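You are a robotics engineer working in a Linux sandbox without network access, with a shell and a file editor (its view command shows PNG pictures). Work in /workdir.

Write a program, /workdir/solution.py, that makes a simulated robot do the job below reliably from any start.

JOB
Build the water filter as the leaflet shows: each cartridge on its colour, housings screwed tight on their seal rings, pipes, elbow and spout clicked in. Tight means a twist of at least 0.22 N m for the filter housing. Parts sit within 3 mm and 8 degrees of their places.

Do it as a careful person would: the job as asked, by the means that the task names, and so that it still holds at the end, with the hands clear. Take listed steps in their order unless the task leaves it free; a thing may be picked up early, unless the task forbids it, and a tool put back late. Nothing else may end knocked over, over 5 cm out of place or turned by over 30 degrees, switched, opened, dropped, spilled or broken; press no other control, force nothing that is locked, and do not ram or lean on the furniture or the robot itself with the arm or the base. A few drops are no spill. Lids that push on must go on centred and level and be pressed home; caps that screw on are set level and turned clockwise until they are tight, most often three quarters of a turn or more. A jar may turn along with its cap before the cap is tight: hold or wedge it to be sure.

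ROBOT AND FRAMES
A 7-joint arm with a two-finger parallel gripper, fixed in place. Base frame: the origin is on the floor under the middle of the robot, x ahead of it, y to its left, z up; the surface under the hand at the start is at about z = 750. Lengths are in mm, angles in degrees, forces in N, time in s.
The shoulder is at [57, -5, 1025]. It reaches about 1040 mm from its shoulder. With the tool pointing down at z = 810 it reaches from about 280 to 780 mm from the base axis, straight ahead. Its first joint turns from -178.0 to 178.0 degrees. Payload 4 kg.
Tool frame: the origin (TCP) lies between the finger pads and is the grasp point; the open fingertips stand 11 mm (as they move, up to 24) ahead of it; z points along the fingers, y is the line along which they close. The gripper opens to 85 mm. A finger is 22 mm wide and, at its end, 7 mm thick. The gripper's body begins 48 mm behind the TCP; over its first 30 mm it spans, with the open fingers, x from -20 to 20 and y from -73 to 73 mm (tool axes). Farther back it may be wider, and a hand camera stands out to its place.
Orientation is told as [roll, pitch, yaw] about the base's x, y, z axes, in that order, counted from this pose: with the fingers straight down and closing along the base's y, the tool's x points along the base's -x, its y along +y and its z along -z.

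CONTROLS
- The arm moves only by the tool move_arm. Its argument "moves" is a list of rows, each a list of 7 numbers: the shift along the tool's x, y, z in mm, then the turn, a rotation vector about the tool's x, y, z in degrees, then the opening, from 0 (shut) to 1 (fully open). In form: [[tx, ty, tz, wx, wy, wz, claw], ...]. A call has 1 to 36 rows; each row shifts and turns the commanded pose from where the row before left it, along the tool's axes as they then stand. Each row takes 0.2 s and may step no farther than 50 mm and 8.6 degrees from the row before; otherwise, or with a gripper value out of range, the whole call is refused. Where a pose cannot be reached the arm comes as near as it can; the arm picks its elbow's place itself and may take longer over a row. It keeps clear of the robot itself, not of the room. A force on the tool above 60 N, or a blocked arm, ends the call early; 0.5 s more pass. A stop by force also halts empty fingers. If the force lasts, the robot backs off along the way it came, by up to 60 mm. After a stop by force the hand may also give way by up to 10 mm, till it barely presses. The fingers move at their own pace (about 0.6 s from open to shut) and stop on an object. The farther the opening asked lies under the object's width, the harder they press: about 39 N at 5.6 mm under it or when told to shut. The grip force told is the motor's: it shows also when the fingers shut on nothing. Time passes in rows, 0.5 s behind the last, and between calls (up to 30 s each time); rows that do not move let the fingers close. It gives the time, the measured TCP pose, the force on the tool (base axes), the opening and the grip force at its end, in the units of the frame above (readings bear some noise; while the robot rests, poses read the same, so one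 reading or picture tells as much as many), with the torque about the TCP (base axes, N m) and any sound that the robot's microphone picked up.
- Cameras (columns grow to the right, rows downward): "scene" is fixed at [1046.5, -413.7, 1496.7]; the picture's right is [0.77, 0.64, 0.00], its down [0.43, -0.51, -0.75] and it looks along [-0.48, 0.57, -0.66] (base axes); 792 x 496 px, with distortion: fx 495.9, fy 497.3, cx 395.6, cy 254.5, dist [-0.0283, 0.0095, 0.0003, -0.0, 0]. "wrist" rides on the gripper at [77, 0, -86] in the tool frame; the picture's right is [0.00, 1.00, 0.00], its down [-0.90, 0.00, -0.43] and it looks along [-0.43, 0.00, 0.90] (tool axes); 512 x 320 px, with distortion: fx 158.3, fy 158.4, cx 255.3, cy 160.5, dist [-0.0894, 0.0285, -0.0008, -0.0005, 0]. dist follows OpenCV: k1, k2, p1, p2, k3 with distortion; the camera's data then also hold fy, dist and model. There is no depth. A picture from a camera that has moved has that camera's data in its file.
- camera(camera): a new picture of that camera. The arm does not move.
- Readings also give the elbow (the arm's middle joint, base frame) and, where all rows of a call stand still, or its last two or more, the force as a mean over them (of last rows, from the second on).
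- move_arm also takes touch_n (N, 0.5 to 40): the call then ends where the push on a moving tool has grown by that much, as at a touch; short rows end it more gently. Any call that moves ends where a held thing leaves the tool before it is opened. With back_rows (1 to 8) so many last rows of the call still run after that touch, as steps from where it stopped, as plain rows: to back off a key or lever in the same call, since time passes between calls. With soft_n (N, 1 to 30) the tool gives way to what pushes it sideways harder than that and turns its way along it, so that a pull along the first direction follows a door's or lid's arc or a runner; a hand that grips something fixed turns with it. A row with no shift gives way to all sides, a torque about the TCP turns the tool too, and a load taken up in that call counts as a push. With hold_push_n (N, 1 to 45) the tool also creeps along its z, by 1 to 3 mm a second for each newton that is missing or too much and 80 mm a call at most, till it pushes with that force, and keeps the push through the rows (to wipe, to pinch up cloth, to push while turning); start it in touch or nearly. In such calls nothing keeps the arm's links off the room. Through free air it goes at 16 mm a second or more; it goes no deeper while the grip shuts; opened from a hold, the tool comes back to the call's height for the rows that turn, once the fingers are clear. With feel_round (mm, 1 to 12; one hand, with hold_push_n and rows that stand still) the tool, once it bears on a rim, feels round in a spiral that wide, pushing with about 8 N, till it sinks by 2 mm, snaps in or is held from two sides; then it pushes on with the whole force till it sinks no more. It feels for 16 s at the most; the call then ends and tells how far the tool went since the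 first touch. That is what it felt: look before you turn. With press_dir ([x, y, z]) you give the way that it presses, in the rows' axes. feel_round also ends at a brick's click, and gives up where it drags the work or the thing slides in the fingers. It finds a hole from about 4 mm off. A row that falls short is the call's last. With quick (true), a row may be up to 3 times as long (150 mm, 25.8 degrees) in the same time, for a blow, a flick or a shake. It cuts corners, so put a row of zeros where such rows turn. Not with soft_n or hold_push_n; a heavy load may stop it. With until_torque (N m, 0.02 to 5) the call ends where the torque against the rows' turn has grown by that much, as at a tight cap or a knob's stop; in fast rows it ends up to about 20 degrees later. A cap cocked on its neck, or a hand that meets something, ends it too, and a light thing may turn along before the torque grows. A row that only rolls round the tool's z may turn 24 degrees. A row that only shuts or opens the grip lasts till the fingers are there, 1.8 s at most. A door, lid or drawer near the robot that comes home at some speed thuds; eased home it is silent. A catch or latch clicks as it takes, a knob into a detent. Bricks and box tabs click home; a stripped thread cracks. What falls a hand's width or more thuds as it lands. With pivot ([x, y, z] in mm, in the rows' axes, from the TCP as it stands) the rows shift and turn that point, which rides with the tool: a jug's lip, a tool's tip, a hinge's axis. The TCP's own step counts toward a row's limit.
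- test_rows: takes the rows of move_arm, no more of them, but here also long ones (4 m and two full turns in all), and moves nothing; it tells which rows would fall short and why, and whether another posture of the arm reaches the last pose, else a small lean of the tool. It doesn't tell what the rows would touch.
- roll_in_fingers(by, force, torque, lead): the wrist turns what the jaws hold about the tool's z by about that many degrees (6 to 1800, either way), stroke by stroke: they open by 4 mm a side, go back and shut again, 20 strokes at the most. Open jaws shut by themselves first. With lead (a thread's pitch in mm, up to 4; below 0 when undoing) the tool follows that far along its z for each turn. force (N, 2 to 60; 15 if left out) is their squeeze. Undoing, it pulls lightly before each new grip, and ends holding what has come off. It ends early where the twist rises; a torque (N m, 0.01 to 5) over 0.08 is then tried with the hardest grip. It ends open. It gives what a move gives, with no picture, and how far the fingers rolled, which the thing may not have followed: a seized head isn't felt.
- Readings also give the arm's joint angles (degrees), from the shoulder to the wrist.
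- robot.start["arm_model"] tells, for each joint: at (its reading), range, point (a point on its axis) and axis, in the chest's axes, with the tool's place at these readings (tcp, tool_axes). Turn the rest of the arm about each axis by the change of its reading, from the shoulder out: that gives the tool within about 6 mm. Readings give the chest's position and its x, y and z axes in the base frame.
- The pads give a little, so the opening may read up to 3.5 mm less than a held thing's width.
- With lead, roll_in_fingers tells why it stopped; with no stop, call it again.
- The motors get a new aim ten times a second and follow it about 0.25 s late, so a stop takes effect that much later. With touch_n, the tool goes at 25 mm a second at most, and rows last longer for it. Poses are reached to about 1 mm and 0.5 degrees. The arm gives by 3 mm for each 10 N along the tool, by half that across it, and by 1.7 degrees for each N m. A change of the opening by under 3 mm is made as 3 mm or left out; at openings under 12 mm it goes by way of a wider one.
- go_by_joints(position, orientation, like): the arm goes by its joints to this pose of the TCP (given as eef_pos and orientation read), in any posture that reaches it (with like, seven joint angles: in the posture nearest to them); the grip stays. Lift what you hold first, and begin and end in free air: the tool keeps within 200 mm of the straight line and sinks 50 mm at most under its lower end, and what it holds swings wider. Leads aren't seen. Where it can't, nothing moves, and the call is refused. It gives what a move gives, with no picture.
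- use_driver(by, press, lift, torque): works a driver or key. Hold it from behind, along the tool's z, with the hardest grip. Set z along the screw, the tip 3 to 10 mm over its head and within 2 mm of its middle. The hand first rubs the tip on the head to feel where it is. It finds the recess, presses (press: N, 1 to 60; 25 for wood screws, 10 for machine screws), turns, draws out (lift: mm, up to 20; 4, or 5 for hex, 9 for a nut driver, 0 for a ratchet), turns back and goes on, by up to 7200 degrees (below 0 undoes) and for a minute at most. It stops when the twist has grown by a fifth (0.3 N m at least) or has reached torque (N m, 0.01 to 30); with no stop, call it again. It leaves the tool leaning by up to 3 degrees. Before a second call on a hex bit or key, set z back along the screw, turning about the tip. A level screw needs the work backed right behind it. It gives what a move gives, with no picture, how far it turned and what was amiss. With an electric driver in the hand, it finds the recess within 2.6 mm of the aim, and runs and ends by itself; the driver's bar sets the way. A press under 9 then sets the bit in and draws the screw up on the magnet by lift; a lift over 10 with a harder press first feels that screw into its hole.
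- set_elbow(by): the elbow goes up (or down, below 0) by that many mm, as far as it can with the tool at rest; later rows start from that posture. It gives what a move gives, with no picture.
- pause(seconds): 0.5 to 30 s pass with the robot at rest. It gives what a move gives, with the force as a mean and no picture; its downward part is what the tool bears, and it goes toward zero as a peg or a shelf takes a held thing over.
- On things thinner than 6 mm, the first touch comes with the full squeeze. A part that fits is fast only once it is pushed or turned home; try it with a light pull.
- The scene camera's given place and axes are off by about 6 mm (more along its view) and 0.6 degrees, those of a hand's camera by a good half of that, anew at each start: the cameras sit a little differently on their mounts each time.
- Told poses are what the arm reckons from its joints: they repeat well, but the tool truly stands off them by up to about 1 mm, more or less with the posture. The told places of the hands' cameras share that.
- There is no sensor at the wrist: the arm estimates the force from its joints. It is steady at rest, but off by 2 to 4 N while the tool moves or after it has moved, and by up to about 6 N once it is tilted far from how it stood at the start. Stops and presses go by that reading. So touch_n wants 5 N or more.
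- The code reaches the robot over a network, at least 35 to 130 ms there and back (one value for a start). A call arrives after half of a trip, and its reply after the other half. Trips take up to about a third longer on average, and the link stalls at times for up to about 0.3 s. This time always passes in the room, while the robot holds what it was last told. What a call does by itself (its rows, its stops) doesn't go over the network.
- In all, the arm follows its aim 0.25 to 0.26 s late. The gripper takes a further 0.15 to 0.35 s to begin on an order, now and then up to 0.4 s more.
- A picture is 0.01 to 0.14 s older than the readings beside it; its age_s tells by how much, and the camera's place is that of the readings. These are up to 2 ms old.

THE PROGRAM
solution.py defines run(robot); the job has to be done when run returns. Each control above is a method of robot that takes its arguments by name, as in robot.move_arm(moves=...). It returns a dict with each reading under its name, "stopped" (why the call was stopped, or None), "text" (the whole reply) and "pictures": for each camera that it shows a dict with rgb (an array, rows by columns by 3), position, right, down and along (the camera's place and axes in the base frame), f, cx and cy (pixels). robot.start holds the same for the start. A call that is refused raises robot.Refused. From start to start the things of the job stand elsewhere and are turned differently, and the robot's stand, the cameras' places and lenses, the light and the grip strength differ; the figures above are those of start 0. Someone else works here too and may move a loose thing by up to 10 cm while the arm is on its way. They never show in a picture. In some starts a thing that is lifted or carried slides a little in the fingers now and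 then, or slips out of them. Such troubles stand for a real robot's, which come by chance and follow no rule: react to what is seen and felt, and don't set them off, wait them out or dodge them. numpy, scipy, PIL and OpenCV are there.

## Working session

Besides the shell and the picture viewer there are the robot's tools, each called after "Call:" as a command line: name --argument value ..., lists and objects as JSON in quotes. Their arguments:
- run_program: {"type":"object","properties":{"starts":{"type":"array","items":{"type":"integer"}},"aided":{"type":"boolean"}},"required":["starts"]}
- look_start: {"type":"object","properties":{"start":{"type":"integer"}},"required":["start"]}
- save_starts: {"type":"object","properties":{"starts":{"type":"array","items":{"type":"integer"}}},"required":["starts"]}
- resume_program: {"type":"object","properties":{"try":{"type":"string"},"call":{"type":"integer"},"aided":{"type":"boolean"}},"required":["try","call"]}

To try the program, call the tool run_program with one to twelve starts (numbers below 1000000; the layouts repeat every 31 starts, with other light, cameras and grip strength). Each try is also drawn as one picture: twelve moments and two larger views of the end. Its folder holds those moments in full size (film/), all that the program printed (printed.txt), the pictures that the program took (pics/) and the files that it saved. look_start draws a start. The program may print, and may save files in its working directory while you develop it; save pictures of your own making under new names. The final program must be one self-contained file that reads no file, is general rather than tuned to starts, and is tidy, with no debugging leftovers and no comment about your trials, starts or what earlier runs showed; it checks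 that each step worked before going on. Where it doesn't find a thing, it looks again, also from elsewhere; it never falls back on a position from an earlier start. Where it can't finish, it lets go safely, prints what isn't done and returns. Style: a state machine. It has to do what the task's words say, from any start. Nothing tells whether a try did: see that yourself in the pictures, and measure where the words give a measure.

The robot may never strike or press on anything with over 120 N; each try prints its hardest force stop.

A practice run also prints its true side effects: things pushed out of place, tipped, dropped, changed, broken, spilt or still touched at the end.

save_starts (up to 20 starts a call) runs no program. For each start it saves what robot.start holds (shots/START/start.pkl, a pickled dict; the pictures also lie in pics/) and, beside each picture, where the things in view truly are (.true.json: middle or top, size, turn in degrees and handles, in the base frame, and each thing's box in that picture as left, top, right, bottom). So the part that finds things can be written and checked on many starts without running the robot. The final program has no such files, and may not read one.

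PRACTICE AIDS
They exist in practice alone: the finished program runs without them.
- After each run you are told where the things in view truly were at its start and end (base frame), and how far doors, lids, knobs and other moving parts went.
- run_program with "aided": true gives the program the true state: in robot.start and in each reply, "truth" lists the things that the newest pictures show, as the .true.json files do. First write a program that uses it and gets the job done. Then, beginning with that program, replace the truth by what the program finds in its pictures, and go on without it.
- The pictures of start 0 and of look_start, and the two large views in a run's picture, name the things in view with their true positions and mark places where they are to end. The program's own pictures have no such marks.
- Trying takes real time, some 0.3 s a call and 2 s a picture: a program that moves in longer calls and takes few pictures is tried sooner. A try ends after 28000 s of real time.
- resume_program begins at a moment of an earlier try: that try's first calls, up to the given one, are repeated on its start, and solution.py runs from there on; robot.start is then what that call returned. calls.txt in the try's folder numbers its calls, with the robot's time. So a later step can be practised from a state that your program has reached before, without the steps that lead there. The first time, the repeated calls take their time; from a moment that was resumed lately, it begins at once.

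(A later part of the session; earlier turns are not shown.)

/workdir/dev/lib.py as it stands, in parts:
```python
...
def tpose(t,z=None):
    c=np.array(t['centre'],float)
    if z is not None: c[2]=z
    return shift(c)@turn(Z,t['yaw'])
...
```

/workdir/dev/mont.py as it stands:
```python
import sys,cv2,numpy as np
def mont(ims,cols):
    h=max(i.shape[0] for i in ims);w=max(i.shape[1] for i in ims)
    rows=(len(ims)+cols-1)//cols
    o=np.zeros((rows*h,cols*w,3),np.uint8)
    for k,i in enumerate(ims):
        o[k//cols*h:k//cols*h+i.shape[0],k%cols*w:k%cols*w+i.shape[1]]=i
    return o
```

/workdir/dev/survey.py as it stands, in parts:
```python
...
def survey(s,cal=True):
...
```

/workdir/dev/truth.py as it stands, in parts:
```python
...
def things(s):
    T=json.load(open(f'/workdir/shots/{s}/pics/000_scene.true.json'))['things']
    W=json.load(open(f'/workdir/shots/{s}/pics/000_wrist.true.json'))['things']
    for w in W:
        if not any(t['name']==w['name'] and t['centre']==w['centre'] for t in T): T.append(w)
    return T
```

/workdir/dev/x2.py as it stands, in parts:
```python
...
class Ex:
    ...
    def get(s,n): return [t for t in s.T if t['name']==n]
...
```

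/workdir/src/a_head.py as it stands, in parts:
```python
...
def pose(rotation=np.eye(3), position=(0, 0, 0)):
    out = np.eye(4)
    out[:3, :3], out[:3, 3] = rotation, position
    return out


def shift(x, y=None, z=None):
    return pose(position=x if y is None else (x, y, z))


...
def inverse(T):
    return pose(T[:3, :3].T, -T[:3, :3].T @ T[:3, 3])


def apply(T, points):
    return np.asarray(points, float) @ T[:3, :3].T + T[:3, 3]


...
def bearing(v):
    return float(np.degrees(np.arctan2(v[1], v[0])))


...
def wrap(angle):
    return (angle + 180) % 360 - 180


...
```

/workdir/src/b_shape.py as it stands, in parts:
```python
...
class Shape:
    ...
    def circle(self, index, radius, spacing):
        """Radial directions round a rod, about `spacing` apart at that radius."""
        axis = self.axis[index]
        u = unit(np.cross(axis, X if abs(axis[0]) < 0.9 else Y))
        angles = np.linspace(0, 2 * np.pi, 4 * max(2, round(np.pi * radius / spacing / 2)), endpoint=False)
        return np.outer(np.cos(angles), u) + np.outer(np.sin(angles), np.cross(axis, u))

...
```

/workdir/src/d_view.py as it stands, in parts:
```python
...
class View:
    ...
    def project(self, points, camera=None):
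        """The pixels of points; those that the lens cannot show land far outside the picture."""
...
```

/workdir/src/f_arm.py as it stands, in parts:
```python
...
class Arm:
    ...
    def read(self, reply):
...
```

```bash
cd /workdir; cat dev/lib.py dev/survey.py dev/truth.py dev/x2.py dev/show.py dev/short.py; echo ------; cat dev/e3.py; echo; cat dev/tsearch.py
```

```text
import glob,sys,pickle,json,time
sys.path.insert(0,'/workdir/dev')
for f in sorted(glob.glob('/workdir/src/[a-z]_*.py')): exec(compile(open(f).read(),f,'exec'))
from mont import mont
from truth import things
np.set_printoptions(precision=2,suppress=True,linewidth=200)
def overlay(view,items,target,half,n=400,edges=(),gain=1.4):
    """undistorted crop aimed at target with model contours (items: list of (shape,T))"""
    P=view.pose; z=unit(target-P[:3,3]); x=unit(P[:3,0]-z*(z@P[:3,0])); y=np.cross(z,x)
    g=np.linspace(-half,half,n); G=target+g[None,:,None]*x+g[:,None,None]*y
    uv=view.project(G).astype(np.float32)
    im=cv2.convertScaleAbs(cv2.remap(np.ascontiguousarray(view.rgb[:,:,::-1]),uv,None,cv2.INTER_CUBIC),alpha=gain*150/np.exp(view.white[2]))
    D=np.linalg.norm(target-P[:3,3])
    def dot(r,c):
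        q=np.c_[r@x,r@y]/(r@z)[:,None]*D; q=(q+half)/(2*half)*(n-1)
        for u in q:
            if abs(u).max()<5000: cv2.circle(im,(int(u[0]*16),int(u[1]*16)),16,c,-1,cv2.LINE_AA,4)
    for sh,T in items:
        pts=visible_contours(view,sh,T)[0]
        if len(pts): dot(apply(T,pts)-P[:3,3],(0,255,255))
    for e in edges:
        if len(e.pixels): dot(view.rays(e.pixels),(0,0,255))
    return im
def tpose(t,z=None):
    c=np.array(t['centre'],float)
    if z is not None: c[2]=z
    return shift(c)@turn(Z,t['yaw'])
def hand_mask_rough(v):
    v.free[186:]=0; v.free[186:255,205:305]=1
def mkview(d,white=None):
    v=View(dict(right=d['told'][:3,0],down=d['told'][:3,1],along=d['told'][:3,2],position=d['told'][:3,3],f=d['focus'][0],fy=d['focus'][1],cx=d['centre'][0],cy=d['centre'][1],dist=d['lens'],rgb=d['rgb']),white)
    v.pose=d['pose']; v.tool=d['tool']; v.width=d['width']; v.name=d.get('name'); v.d=d; mask_hand(v,v.tool,v.width); return v
class FakeEye(Eye):
    def __init__(s): s.correction=np.eye(4)
    def place(s,v): v.pose=v.told@s.correction
def recal(V,cal,B0):
    e=FakeEye(); B=e.calibrate(cal,B0)
    for v in V: e.place(v)
    recal.st=e.st; return B,e.correction
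exec(open('/workdir/dev/lib.py').read())
CAL=('base','survey')
LAY=[1,3,5,6,14,16,20,22,24,26]
def survey(s,cal=True):
    V=[]; white=None
    P=pickle.load(open(f'/workdir/runs/006_start{s}/pics.pkl','rb'))
    white=View(P[1]).white
    for p in P:
        v=View(p,white); v.name=p['name']; v.tool=pose(np.array(p['tR']),p['tp']); v.width=p['w']; mask_hand(v,v.tool,v.width); V.append(v)
    if not cal: return V,None
    B,c=recal(V,[v for v in V if v.name in CAL],tpose([t for t in things(s) if t['name']=='filter base'][0],755))
    for v in V: mask_hand(v,v.tool,v.width)
    return V,B
def ortho(V,F,x0,x1,y0,y1,z,k=1.5):
    G=np.dstack(np.meshgrid(np.arange(x0,x1,1/k),np.arange(y1,y0,-1/k))); G=apply(F,np.dstack([G,np.full(G.shape[:2],z)]))
    acc=0; W=1e-30
    for v in V:
        uv=v.project(G); d=np.linalg.norm(G-v.pose[:3,3],axis=2); w=(v.shows(uv)*((v.pose[2,3]-G[...,2])/d)**16*(200/d)**3)[...,None]
        acc=acc+w*cv2.remap(v.rgb,uv.astype(np.float32),None,cv2.INTER_CUBIC)/np.exp(v.white[2]); W=W+w
    return np.uint8(np.clip(acc/W*260,0,255))[:,:,::-1].copy()
if __name__=='__main__':
    ims=[]
    for s in (1,5):
        V,B=survey(s); t=[t for t in things(s) if 'tray' in t['name']]; print(t)
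        F=tpose(t[0],755) if t else B@shift(0,-60,0)
        im=ortho(V,F,-400,400,-180,180,8,1.9)
        for x in range(-350,400,50): cv2.line(im,(int((x+400)*1.9),0),(int((x+400)*1.9),12),(0,0,255)); cv2.putText(im,str(x),(int((x+400)*1.9),24),0,.4,(0,0,255))
        for y in range(-150,200,50): cv2.line(im,(0,int((180-y)*1.9)),(12,int((180-y)*1.9)),(0,0,255)); cv2.putText(im,str(y),(14,int((180-y)*1.9)),0,.4,(0,0,255))
        ims.append(im)
    cv2.imwrite('dev/z.png',mont(ims,1))
import json,pickle,numpy as np
def things(s):
    T=json.load(open(f'/workdir/shots/{s}/pics/000_scene.true.json'))['things']
    W=json.load(open(f'/workdir/shots/{s}/pics/000_wrist.true.json'))['things']
    for w in W:
        if not any(t['name']==w['name'] and t['centre']==w['centre'] for t in T): T.append(w)
    return T
import pickle,time,builtins
np.set_printoptions(precision=2,suppress=True,linewidth=200)
LOG=open('log.txt','w')
def log(*a): builtins.print(*a,file=LOG,flush=True)
PICS=[]
def tp(t,z=None):
    c=np.array(t['centre'],float)
    if z is not None: c[2]=z
    return shift(c)@turn(Z,t['yaw'])
def down(p,yaw,tilt=0): return shift(p)@turn(Z,yaw+180)@pose(POINTING_DOWN)@turn(Y,tilt)
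class Ex:
    def __init__(s,robot):
        s.r=robot; s.a=Arm(robot)
        cam=robot.camera
        if 'wrist' not in robot.start.get('pictures',{}): robot.start=dict(robot.start,pictures=cam(camera='wrist')['pictures'])
        s.e=Eye(s.a); s.T=robot.start.get('truth')
    def get(s,n): return [t for t in s.T if t['name']==n]
    def jump(s,T):
        q=s.a.kinematics.solve(T); assert q is not None,('noik',T)
        assert s.a.go_by_joints(T,q[0]); s.st('jump',T)
    def st(s,n,T=None):
        a=s.a; T=a.aim if T is None else T
        log(n,'t',a.reply['t'],'p',a.tool[:3,3],'err',a.tool[:3,3]-T[:3,3],'%.2f'%np.linalg.norm(untwist(inverse(T)@a.tool)[3:]),'F',a.force,'M',a.torque,'w',a.width,a.squeeze,a.stopped or '',{k:v for k,v in a.reply.items() if k not in KN} or '')
    def mv(s,T,n='mv',**k): ok=s.a.move(T,**k); s.st(n,T); return ok
    def up(s,d,n='up',**k): return s.mv(shift(0,0,d)@s.a.aim,n,**k)
    def op(s,w): s.a.set_opening(w); s.st('open %g'%w)
    def look(s,name):
        v=s.e.look(); d={k:getattr(v,k) for k in('told','pose','tool','width','rgb','focus','centre','lens')}; d['name']=name; PICS.append(d); pickle.dump(PICS,open('views.pkl','wb')); return v
    def scene(s,name):
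        r=s.r.camera(camera='scene'); cv2.imwrite(name+'.png',r['pictures']['scene']['rgb'][:,:,::-1]); s.T=r.get('truth')
    def calib(s):
        B=tp(s.get('filter base')[0],755); by=s.get('filter base')[0]['yaw']; V=[]
        for x,y,h,yaw,tilt in [(0,-70,170,90,0),(30,-10,170,210,0),(0,-40,170,90,35),(-40,0,170,-20,0),(-40,-20,170,-20,-20)]:
            s.jump(down(apply(B,[x,y,h]),by+yaw,tilt)); V.append(s.look('cal'))
        s.B=s.e.calibrate(V,B); log('cal',untwist(s.e.correction),untwist(inverse(B)@s.B)); s.by=bearing(s.B[:3,0])
    def find(s,name,sh,k,rests,h=120):
        t=s.get(name)[k]; c=np.array(t['centre'],float); az=bearing(c); V=[]
        s.jump(down(c-heading(az)*60+[0,0,max(h,925-c[2])],az)); V.append(s.look(name))
        s.mv(down(c+heading(az+90)*50-heading(az)*20+[0,0,max(h,925-c[2])],az),rest=1); V.append(s.look(name))
        f=max([fit_pose(sh,tp(t)@r@shift(-sh.middle),V,[5,5,2,8,8,8]) for r in rests],key=lambda f:f.support)
        log('found',name,apply(f.pose,sh.middle),t['centre'],f.pose[:3,2],f.support,f.spread); return f.pose
    def inhand(s,sh,G,name):
        v=s.look(name); f=fit_pose(sh,v.tool@G,[v],[2,.7,2,3,5,3],frame=v.tool); H=inverse(v.tool)@f.pose
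        log('inhand',untwist(H@inverse(G)),f.support,f.spread); PICS[-1]['H']=H; return H
    def settle(s,T):
        s.mv(T,rest=1)
        for _ in range(2): s.mv(T@inverse(s.a.tool)@s.a.aim,'corr',rest=1); log('   left',untwist(inverse(T)@s.a.tool))
KN={'stopped','text','t','eef_pos','orientation','wrist_force','mean force','wrist_torque','grip_width','gripper_force','joint angles','elbow',"joints allow a turn about the tool's z of",'chest position','chest axes','truth','pictures','arm_model'}
exec(open('/workdir/dev/lib.py').read())
# usage: show.py cols run:name[:index] ...
ims=[]
for a in sys.argv[2:]:
    r,n,*k=a.split(':'); P=pickle.load(open(f'runs/{r}/views.pkl','rb'))
    p=[p for p in P if p['name']==n][int(k[0]) if k else 0]
    im=cv2.convertScaleAbs(p['rgb'][80:240,155:355,::-1],alpha=1.4); im=cv2.resize(im,None,fx=1.6,fy=1.6,interpolation=cv2.INTER_CUBIC)
    cv2.putText(im,a,(5,15),0,0.45,(0,255,255),1); ims.append(im)
cv2.imwrite('dev/z.png',mont(ims,int(sys.argv[1])))
import sys,re
for l in open(sys.argv[1]):
    l=re.sub(r'\s+',' ',l.strip()); l=l.replace('[ ','[').replace(' ]',']'); l=re.sub(r'(\d\.\d)\d(?=[ \]])',r'\1',l) if ' M ' not in l else re.sub(r'p \[\S+ \S+ (\S+)\] err \[.*?\] \S+',r'z \1',l)
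    if len(sys.argv)<3 or re.search(sys.argv[2],l): print(l[:int(sys.argv[3]) if len(sys.argv)>3 else 200])
------
import os
S=int(os.getcwd().split('start')[-1]); VAR=S//31
def touch(s,name,p,yaw,hi=60):
    a=s.a; T=down(np.array(p)+[0,0,fingertip(0)],yaw)
    s.up(max(0,T[2,3]+hi-a.aim[2,3])); s.mv(shift(0,0,a.aim[2,3]-T[2,3])@T); s.mv(shift(0,0,7)@T,rest=2); f=a.force[2]
    for k in range(12):
        s.up(-1.5,rest=2)
        if a.force[2]-f>4: break
    log('TOUCH',name,'%.2f'%(a.tool[2,3]-fingertip(0)),'expected',p[2],'F %.1f'%(a.force[2]-f)); s.up(hi)
def side(s,name,c,az,tilt,d,h=0):
    T=down([0,0,0],az,tilt); cam=(T@s.e.mount)[:3,3]; T=shift(np.array(c)-heading(az)*d+[0,0,h]-cam)@T
    return T
def run(robot):
    s=Ex(robot); a=s.a; s.calib(); B=s.B; y=s.by+90; s.op(0)
    b=lambda x,y,z:np.r_[apply(B,[x,y,0])[:2],755+z]
    if VAR==0:
        touch(s,'deck',b(-132,30,36),y); touch(s,'IN',b(*INLET,50),y); touch(s,'blue',b(-22.5,-42,50),y); touch(s,'neck',b(0,44,52),y);touch(s,'neck2',b(0,0,52),y)
        touch(s,'floor',b(0,22,36),y); touch(s,'deck',b(42,-15,36),y,70); s.up(30); touch(s,'tray',b(20,-100,0),y,100); touch(s,'ring',b(26,-148,14),y); touch(s,'rail',b(0,-148+16,9),y+90)
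        touch(s,'tray',b(48,-190,0),y)
    else:
        s.up(80); P=s.find('link pipe',PIPE,0,[np.eye(4)]); c=P[:3,3]; py=bearing(P[:3,1]); py+=180*(abs(wrap(py-bearing(c)))>90)
        touch(s,'leg',np.r_[apply(P,[20,0,0])[:2],792],py); touch(s,'bar',np.r_[c[:2],790],py)
        s.up(100); P=s.find('filter housing',HOUSING,1,[np.eye(4)],h=150); c=P[:3,3]
        touch(s,'cap',np.r_[c[:2],882],y); touch(s,'shoulder',np.r_[c[:2]+B[:2,0]*26,865],y)
        touch(s,'tray',np.r_[c[:2]-B[:2,1]*30-B[:2,0]*110,755],y,170)
        s.op(85); s.up(30)
        for az,tilt,d,h in((20,25,110,150),(60,35,130,125),(0,45,150,100),(30,50,150,70)):
            T=side(s,'h',np.r_[c[:2],755],az,tilt,d,h+90)
            if a.kinematics.solve(T) is not None: s.jump(T); s.look('hside')

exec(open('/workdir/dev/survey.py').read().split("if __name")[0])
I=np.eye(4)
K={'link pipe':(PIPE,[(I,753,180),(turn(X,90),753,360)],2),
'inlet elbow':(ELBOW,[(turn(X,90),753,360),(turn(X,-90),753,360)],1),
'filter spout':(SPOUT,[(turn(Y,90),753,360),(turn(Y,-90),753,360),(I,756,360)],1),
'seal ring':(RING,[(I,764,0),(I,753,0)],3),
'sediment cartridge':(SEDIMENT,[(I,754,0),(turn(X,90),753,180)],1),'carbon cartridge':(CARBON,[(I,754,0),(turn(X,90),753,180)],1),'mineral cartridge':(MINERAL,[(I,754,0),(turn(X,90),753,180)],1),
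'filter housing':(HOUSING,[(I,754,0),(turn(X,90),753,360)],3)}
for s in [int(a) for a in sys.argv[1:]] or LAY:
    V,B=survey(s); V=[v for v in V if v.name!='start']; t0=time.time()
    E=Evidence(V,apply(B,[0,0,0]),520); print('== layout',s)
    for n,(sh,rests,cnt) in K.items():
        G=[]
        for k,(R,z,per) in enumerate(rests):
            r=resting(sh,R,z); G+=[(g.score,g.pose@r,k) for g in E.search(pattern_of(sh,r),np.arange(0,max(per,1),10 if sh.reach>60 else 15),cnt+2)]
        G.sort(key=lambda g:-g[0]); out=''; C=np.array([t['centre'] for t in things(s) if t['name']==n])
        for sc,T,k in G[:cnt+3]:
            f=fit_pose(sh,T,best_views(V,apply(T,sh.middle),4),[4,4,4,10,10,8]); d=np.linalg.norm(C-apply(f.pose,sh.middle),axis=1).min()
            out+=' %s%.2f/%.2f r%d d%.0f |'%('*' if d<6 else '',sc,f.support,k,d)
        print(n[:14].ljust(14),out)
    print('time %.1f'%(time.time()-t0))
```

View /workdir/start0/pics/000_scene.png

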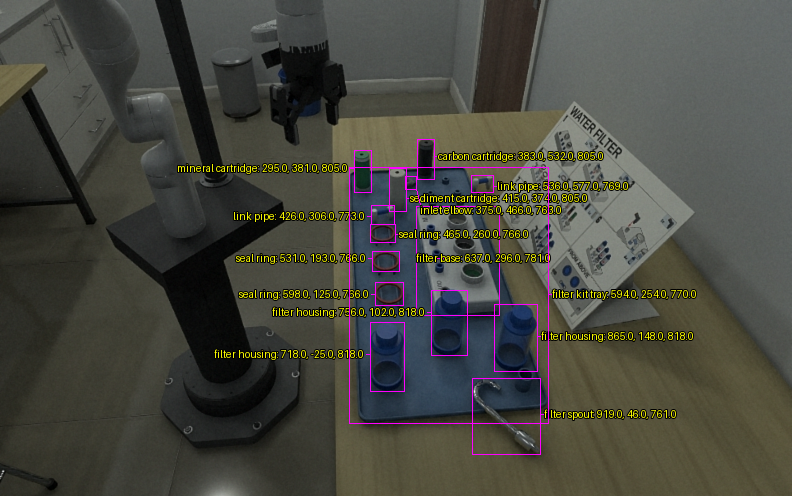

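```bash
cd /workdir; cat > dev/t.py <<'E'
exec(open('/workdir/dev/lib.py').read())
print(things(0)[:3])
for s in range(31):
    T=things(s); tr=[t for t in T if 'tray' in t['name']][0]; F=tpose(tr,755); b=[t for t in T if t['name']=='filter base'][0]
    o='%d tray(%d,%d,%d) '%(s,*tr['centre'][:2],tr['yaw'])
    for t in T:
        if 'tray' in t['name'] or 'ring' in t['name']: continue
        p=apply(inverse(F),t['centre']); n={'filter base':'B','link pipe':'p','inlet elbow':'e','filter spout':'s','filter housing':'h'}.get(t['name'],t['name'][0]+t['name'].split()[-1][0])
        o+='%s(%d,%d'%(n,p[0],p[1])+(',y%d'%wrap(t['yaw']-tr['yaw']) if n in 'B' or 'leaf' in t['name'] else '')+') '
    print(o)
E
python3 dev/t.py
```

```text
[{'name': 'filter base', 'centre': [637.0, 296.0, 781.0], 'size': [310.0, 128.0, 53.0], 'yaw': -46.0, 'tilt': 0, 'foot_top_z': [755.0, 808.0], 'box': [416, 206, 499, 315]}, {'name': 'seal ring', 'centre': [465.0, 260.0, 766.0], 'size': [58.0, 58.0, 5.0], 'yaw': -46.0, 'tilt': 0, 'foot_top_z': [764.0, 769.0], 'box': [370, 224, 395, 242]}, {'name': 'sediment cartridge', 'centre': [415.0, 374.0, 805.0], 'size': [39.0, 39.0, 100.0], 'yaw': 34.0, 'tilt': 0, 'foot_top_z': [755.0, 855.0], 'box': [389, 168, 406, 211]}]
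0 tray(594,254,-46) B(0,60,y0) sc(-210,-45) cc(-346,41) mc(-299,-126) h(264,121) h(221,10) h(286,-104) p(-272,182) p(-154,-84) e(-304,-10) s(375,89) 
1 tray(552,357,-47) B(70,78,y-180) sc(-299,130) cc(-213,-63) mc(-334,-116) h(256,238) h(304,29) h(250,-76) p(-154,75) p(-375,46) e(-169,-118) s(293,140) 
2 tray(470,231,-45) B(0,60,y0) sc(-185,-113) cc(-229,21) mc(-281,-108) h(205,62) h(331,-48) h(205,-9) p(-209,148) p(-289,57) e(-341,60) s(261,121) Traceback (most recent call last):
  File "/workdir/dev/t.py", line 4, in <module>
    T=things(s); tr=[t for t in T if 'tray' in t['name']][0]; F=tpose(tr,755); b=[t for t in T if t['name']=='filter base'][0]
                    ~~~~~~~~~~~~~~~~~~~~~~~~~~~~~~~~~~~~~^^^
IndexError: list index out of range
```

```bash
cd /workdir; cat > dev/t.py <<'E'
exec(open('/workdir/dev/lib.py').read())
for s in range(3,31):
    T=things(s); tr=[t for t in T if 'tray' in t['name']]; b=[t for t in T if t['name']=='filter base'][0]
    F=tpose(tr[0],755) if tr else tpose(b,755)@shift(0,-60,0)
    o='%d %s(%d,%d,%d) '%(s,'T' if tr else 'b',*F[:2,3],bearing(F[:3,0]))
    for t in T:
        if 'tray' in t['name'] or 'ring' in t['name']: continue
        p=apply(inverse(F),t['centre']); n={'filter base':'B','link pipe':'p','inlet elbow':'e','filter spout':'s','filter housing':'h'}.get(t['name'],t['name'][0]+t['name'].split()[-1][0])
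        if n=='B' and abs(p[0])<2: continue
        o+='%s%d,%d'%(n,p[0],p[1])+(',y%d'%wrap(t['yaw']-bearing(F[:3,0])) if n in 'B' or 'leaf' in t['name'] else '')+' '
    print(o)
E
python3 dev/t.py
```

```text
3 b(601,166,-43) sc-293,63 cc-216,-19 mc-296,-67 h207,85 h314,9 h278,-67 p-264,254 p-386,172 e-145,-144 s290,66 
4 T(561,221,-45) sc-212,-33 cc-315,46 mc-328,-74 h217,114 h323,33 h294,-103 p-250,166 p-239,-173 e-226,-117 s189,-141 
5 T(439,292,-45) sc-202,-50 cc-345,24 mc-306,-74 h263,122 h279,-70 h185,-86 p-224,115 p-164,-193 e-335,144 s325,100 fl-60,296,y-5 
6 T(525,257,-45) sc-193,-16 cc-289,9 mc-275,-132 h235,122 h222,28 h316,-77 p-253,79 p-376,24 e-354,107 s245,129 
7 T(525,327,-45) sc-214,-36 cc-307,-27 mc-328,-131 h252,119 h260,10 h190,-86 p-205,137 p-31,-162 e-352,-21 s320,-98 
8 b(596,256,-45) sc-175,-99 cc-240,-26 mc-329,-92 h245,72 h304,-57 h224,-80 p-263,105 p-276,-172 e-338,-10 s161,-128 
9 b(596,185,-45) sc-249,-84 cc-345,-31 mc-342,-104 h224,94 h212,0 h294,-99 p-261,161 p-325,163 e-234,-26 s387,40 
10 b(525,185,-45) sc-197,-55 cc-338,-49 mc-344,-134 h201,104 h289,2 h178,-106 p-264,85 p-339,140 e-194,-120 s286,171 
11 T(490,292,-45) sc-159,-98 cc-248,-22 mc-344,-120 h265,115 h200,16 h205,-79 p-224,114 p-284,38 e-236,-176 s289,-96 
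12 T(498,282,-45) sc-197,-45 cc-293,17 mc-328,-137 h208,82 h330,-22 h178,-124 p-272,88 p-334,159 e-222,-148 s345,147 
13 T(455,327,-45) sc-222,-113 cc-300,44 mc-305,-94 h252,54 h316,-121 h201,-54 p-261,200 p-222,-16 e-361,102 s258,-140 
14 b(525,327,-45) sc-299,28 cc-304,-35 mc-304,-94 h266,94 h246,-10 h253,-127 p-265,122 p-179,-153 e-430,-134 s350,100 
15 T(490,292,-45) sc-209,-132 cc-157,-68 mc-347,-96 h243,265 h330,-80 h243,25 p-249,106 p-216,-9 e-378,-194 s168,-116 
16 b(596,256,-45) sc-168,-45 cc-296,26 mc-214,-121 h229,52 h317,-121 h214,-55 p-252,216 p-301,-169 e-385,56 s341,86 
17 T(596,186,-45) sc-214,-84 cc-313,-101 mc-229,-26 h224,94 h258,2 h292,-106 p-267,139 p-155,-166 e-376,2 s356,79 
18 T(428,270,-46) sc-242,-88 cc-283,-18 mc-345,-115 h227,117 h299,-42 h221,-117 p-198,131 p-219,30 e-321,101 s341,109 
19 T(490,221,-45) sc-181,-130 cc-255,-9 mc-321,47 h201,67 h231,-121 h318,-84 p-199,141 p-376,-86 e-417,7 s334,178 fl-79,294,y-5 
20 T(476,301,-45) sc-299,-70 cc-203,-72 mc-219,0 h270,275 h189,-60 h283,-81 p-225,115 p-369,-16 e-377,128 s324,-4 
21 T(525,327,-45) sc-205,-5 cc-280,124 mc-303,-61 h216,121 h324,-3 h214,-61 p-236,57 p-148,-128 e-199,-121 s387,90 fl-45,312,y6 
22 b(596,327,-45) sc-291,67 cc-264,-3 mc-340,-125 h260,82 h268,-122 h231,-18 p-193,122 p-195,-3 e-246,-178 s292,170 
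23 b(489,291,-45) sc-210,-106 cc-272,-117 mc-345,-118 h224,95 h183,-54 h264,-125 p-193,101 p-270,-40 e-391,-53 s301,57 
24 b(613,238,-45) sc-299,-106 cc-330,10 mc-232,-14 h229,117 h238,-127 h218,-29 p-239,73 p-321,161 e-378,-58 s397,110 
25 T(490,221,-45) sc-207,-115 cc-311,-82 mc-218,-14 h212,83 h301,-7 h279,-126 p-274,223 p-224,45 e-91,-30 s311,72 fl114,298,y-3 
26 T(419,292,-45) sc-267,-51 cc-237,7 mc-315,21 h257,83 h303,-74 h205,-41 p-231,91 p-372,-57 e-283,-122 s380,93 
27 T(451,320,-45) sc-285,50 cc-191,19 mc-255,-30 h207,65 h270,-85 h180,-74 p-186,115 p-348,67 e-260,-138 s280,86 
28 T(525,327,-45) sc-172,-97 cc-285,26 mc-337,-113 h232,58 h333,-21 h205,-119 p-242,168 p-362,159 e-360,46 s341,174 
29 T(490,221,-45) sc-176,-53 cc-244,4 mc-330,-68 h206,72 h195,-62 h334,-72 p-193,76 p-110,-28 e-345,-177 s301,-146 
30 T(517,184,-46) sc-214,-85 cc-337,-7 mc-304,-95 h270,121 h315,-85 h189,-61 p-207,120 p-211,-171 e-242,-17 s197,-133 fl0,328,y8 
```

```bash
cd /workdir
cat > dev/t.py <<'E'
exec(open('/workdir/dev/survey.py').read().split("if __name")[0])
V,B=survey(5); t=[t for t in things(5) if 'leaf' in t['name']][0]; print(t)
F=tpose(t,750)
print([(v.name,np.round(apply(inverse(F),v.pose[:3,3])).astype(int).tolist()) for v in V])
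a=np.radians(27)
sheet=np.array([[x,-96+s*np.sin(a),s*np.cos(a)] for x in np.linspace(-210,210,15) for s in (0,297)]+[[x,-96+s*np.sin(a),s*np.cos(a)] for x in (-210,210) for s in np.linspace(0,297,12)])
ims=[]
for v in V:
    uv=v.project(apply(F,sheet)); n=((uv>0)&(uv<[512,320])).all(1).sum()
    im=cv2.convertScaleAbs(v.rgb[:,:,::-1],alpha=1.3)
    for u in uv: cv2.circle(im,(int(np.clip(u[0],-99,999)),int(np.clip(u[1],-99,999))),2,(0,0,255),-1)
    ims.append((n,im))
ims.sort(key=lambda x:-x[0]); print([i[0] for i in ims])
cv2.imwrite('dev/z.png',mont([i[1] for i in ims[:4]],2))
E
python3 dev/t.py
```

```text
{'name': 'filter leaflet', 'centre': [606.0, 544.0, 883.0], 'size': [420.0, 193.0, 265.0], 'yaw': -50.0, 'tilt': 0, 'foot_top_z': [750.0, 1015.0], 'box': [339, 67, 591, 307]}
[('start', [-165, -439, 363]), ('high', [87, -317, 440]), ('base', [78, -222, 263]), ('base', [49, -284, 263]), ('base', [81, -257, 292]), ('base', [118, -252, 263]), ('base', [145, -279, 230]), ('survey', [-265, -210, 307]), ('survey', [-249, -380, 307]), ('survey', [-80, -364, 307]), ('survey', [-95, -194, 307]), ('survey', [90, -349, 307]), ('survey', [260, -333, 307]), ('survey', [429, -318, 308]), ('survey', [414, -149, 306]), ('survey', [244, -164, 307])]
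[np.int64(34), np.int64(28), np.int64(26), np.int64(25), np.int64(23), np.int64(23), np.int64(23), np.int64(23), np.int64(23), np.int64(22), np.int64(15), np.int64(15), np.int64(14), np.int64(7), np.int64(7), np.int64(0)]
```

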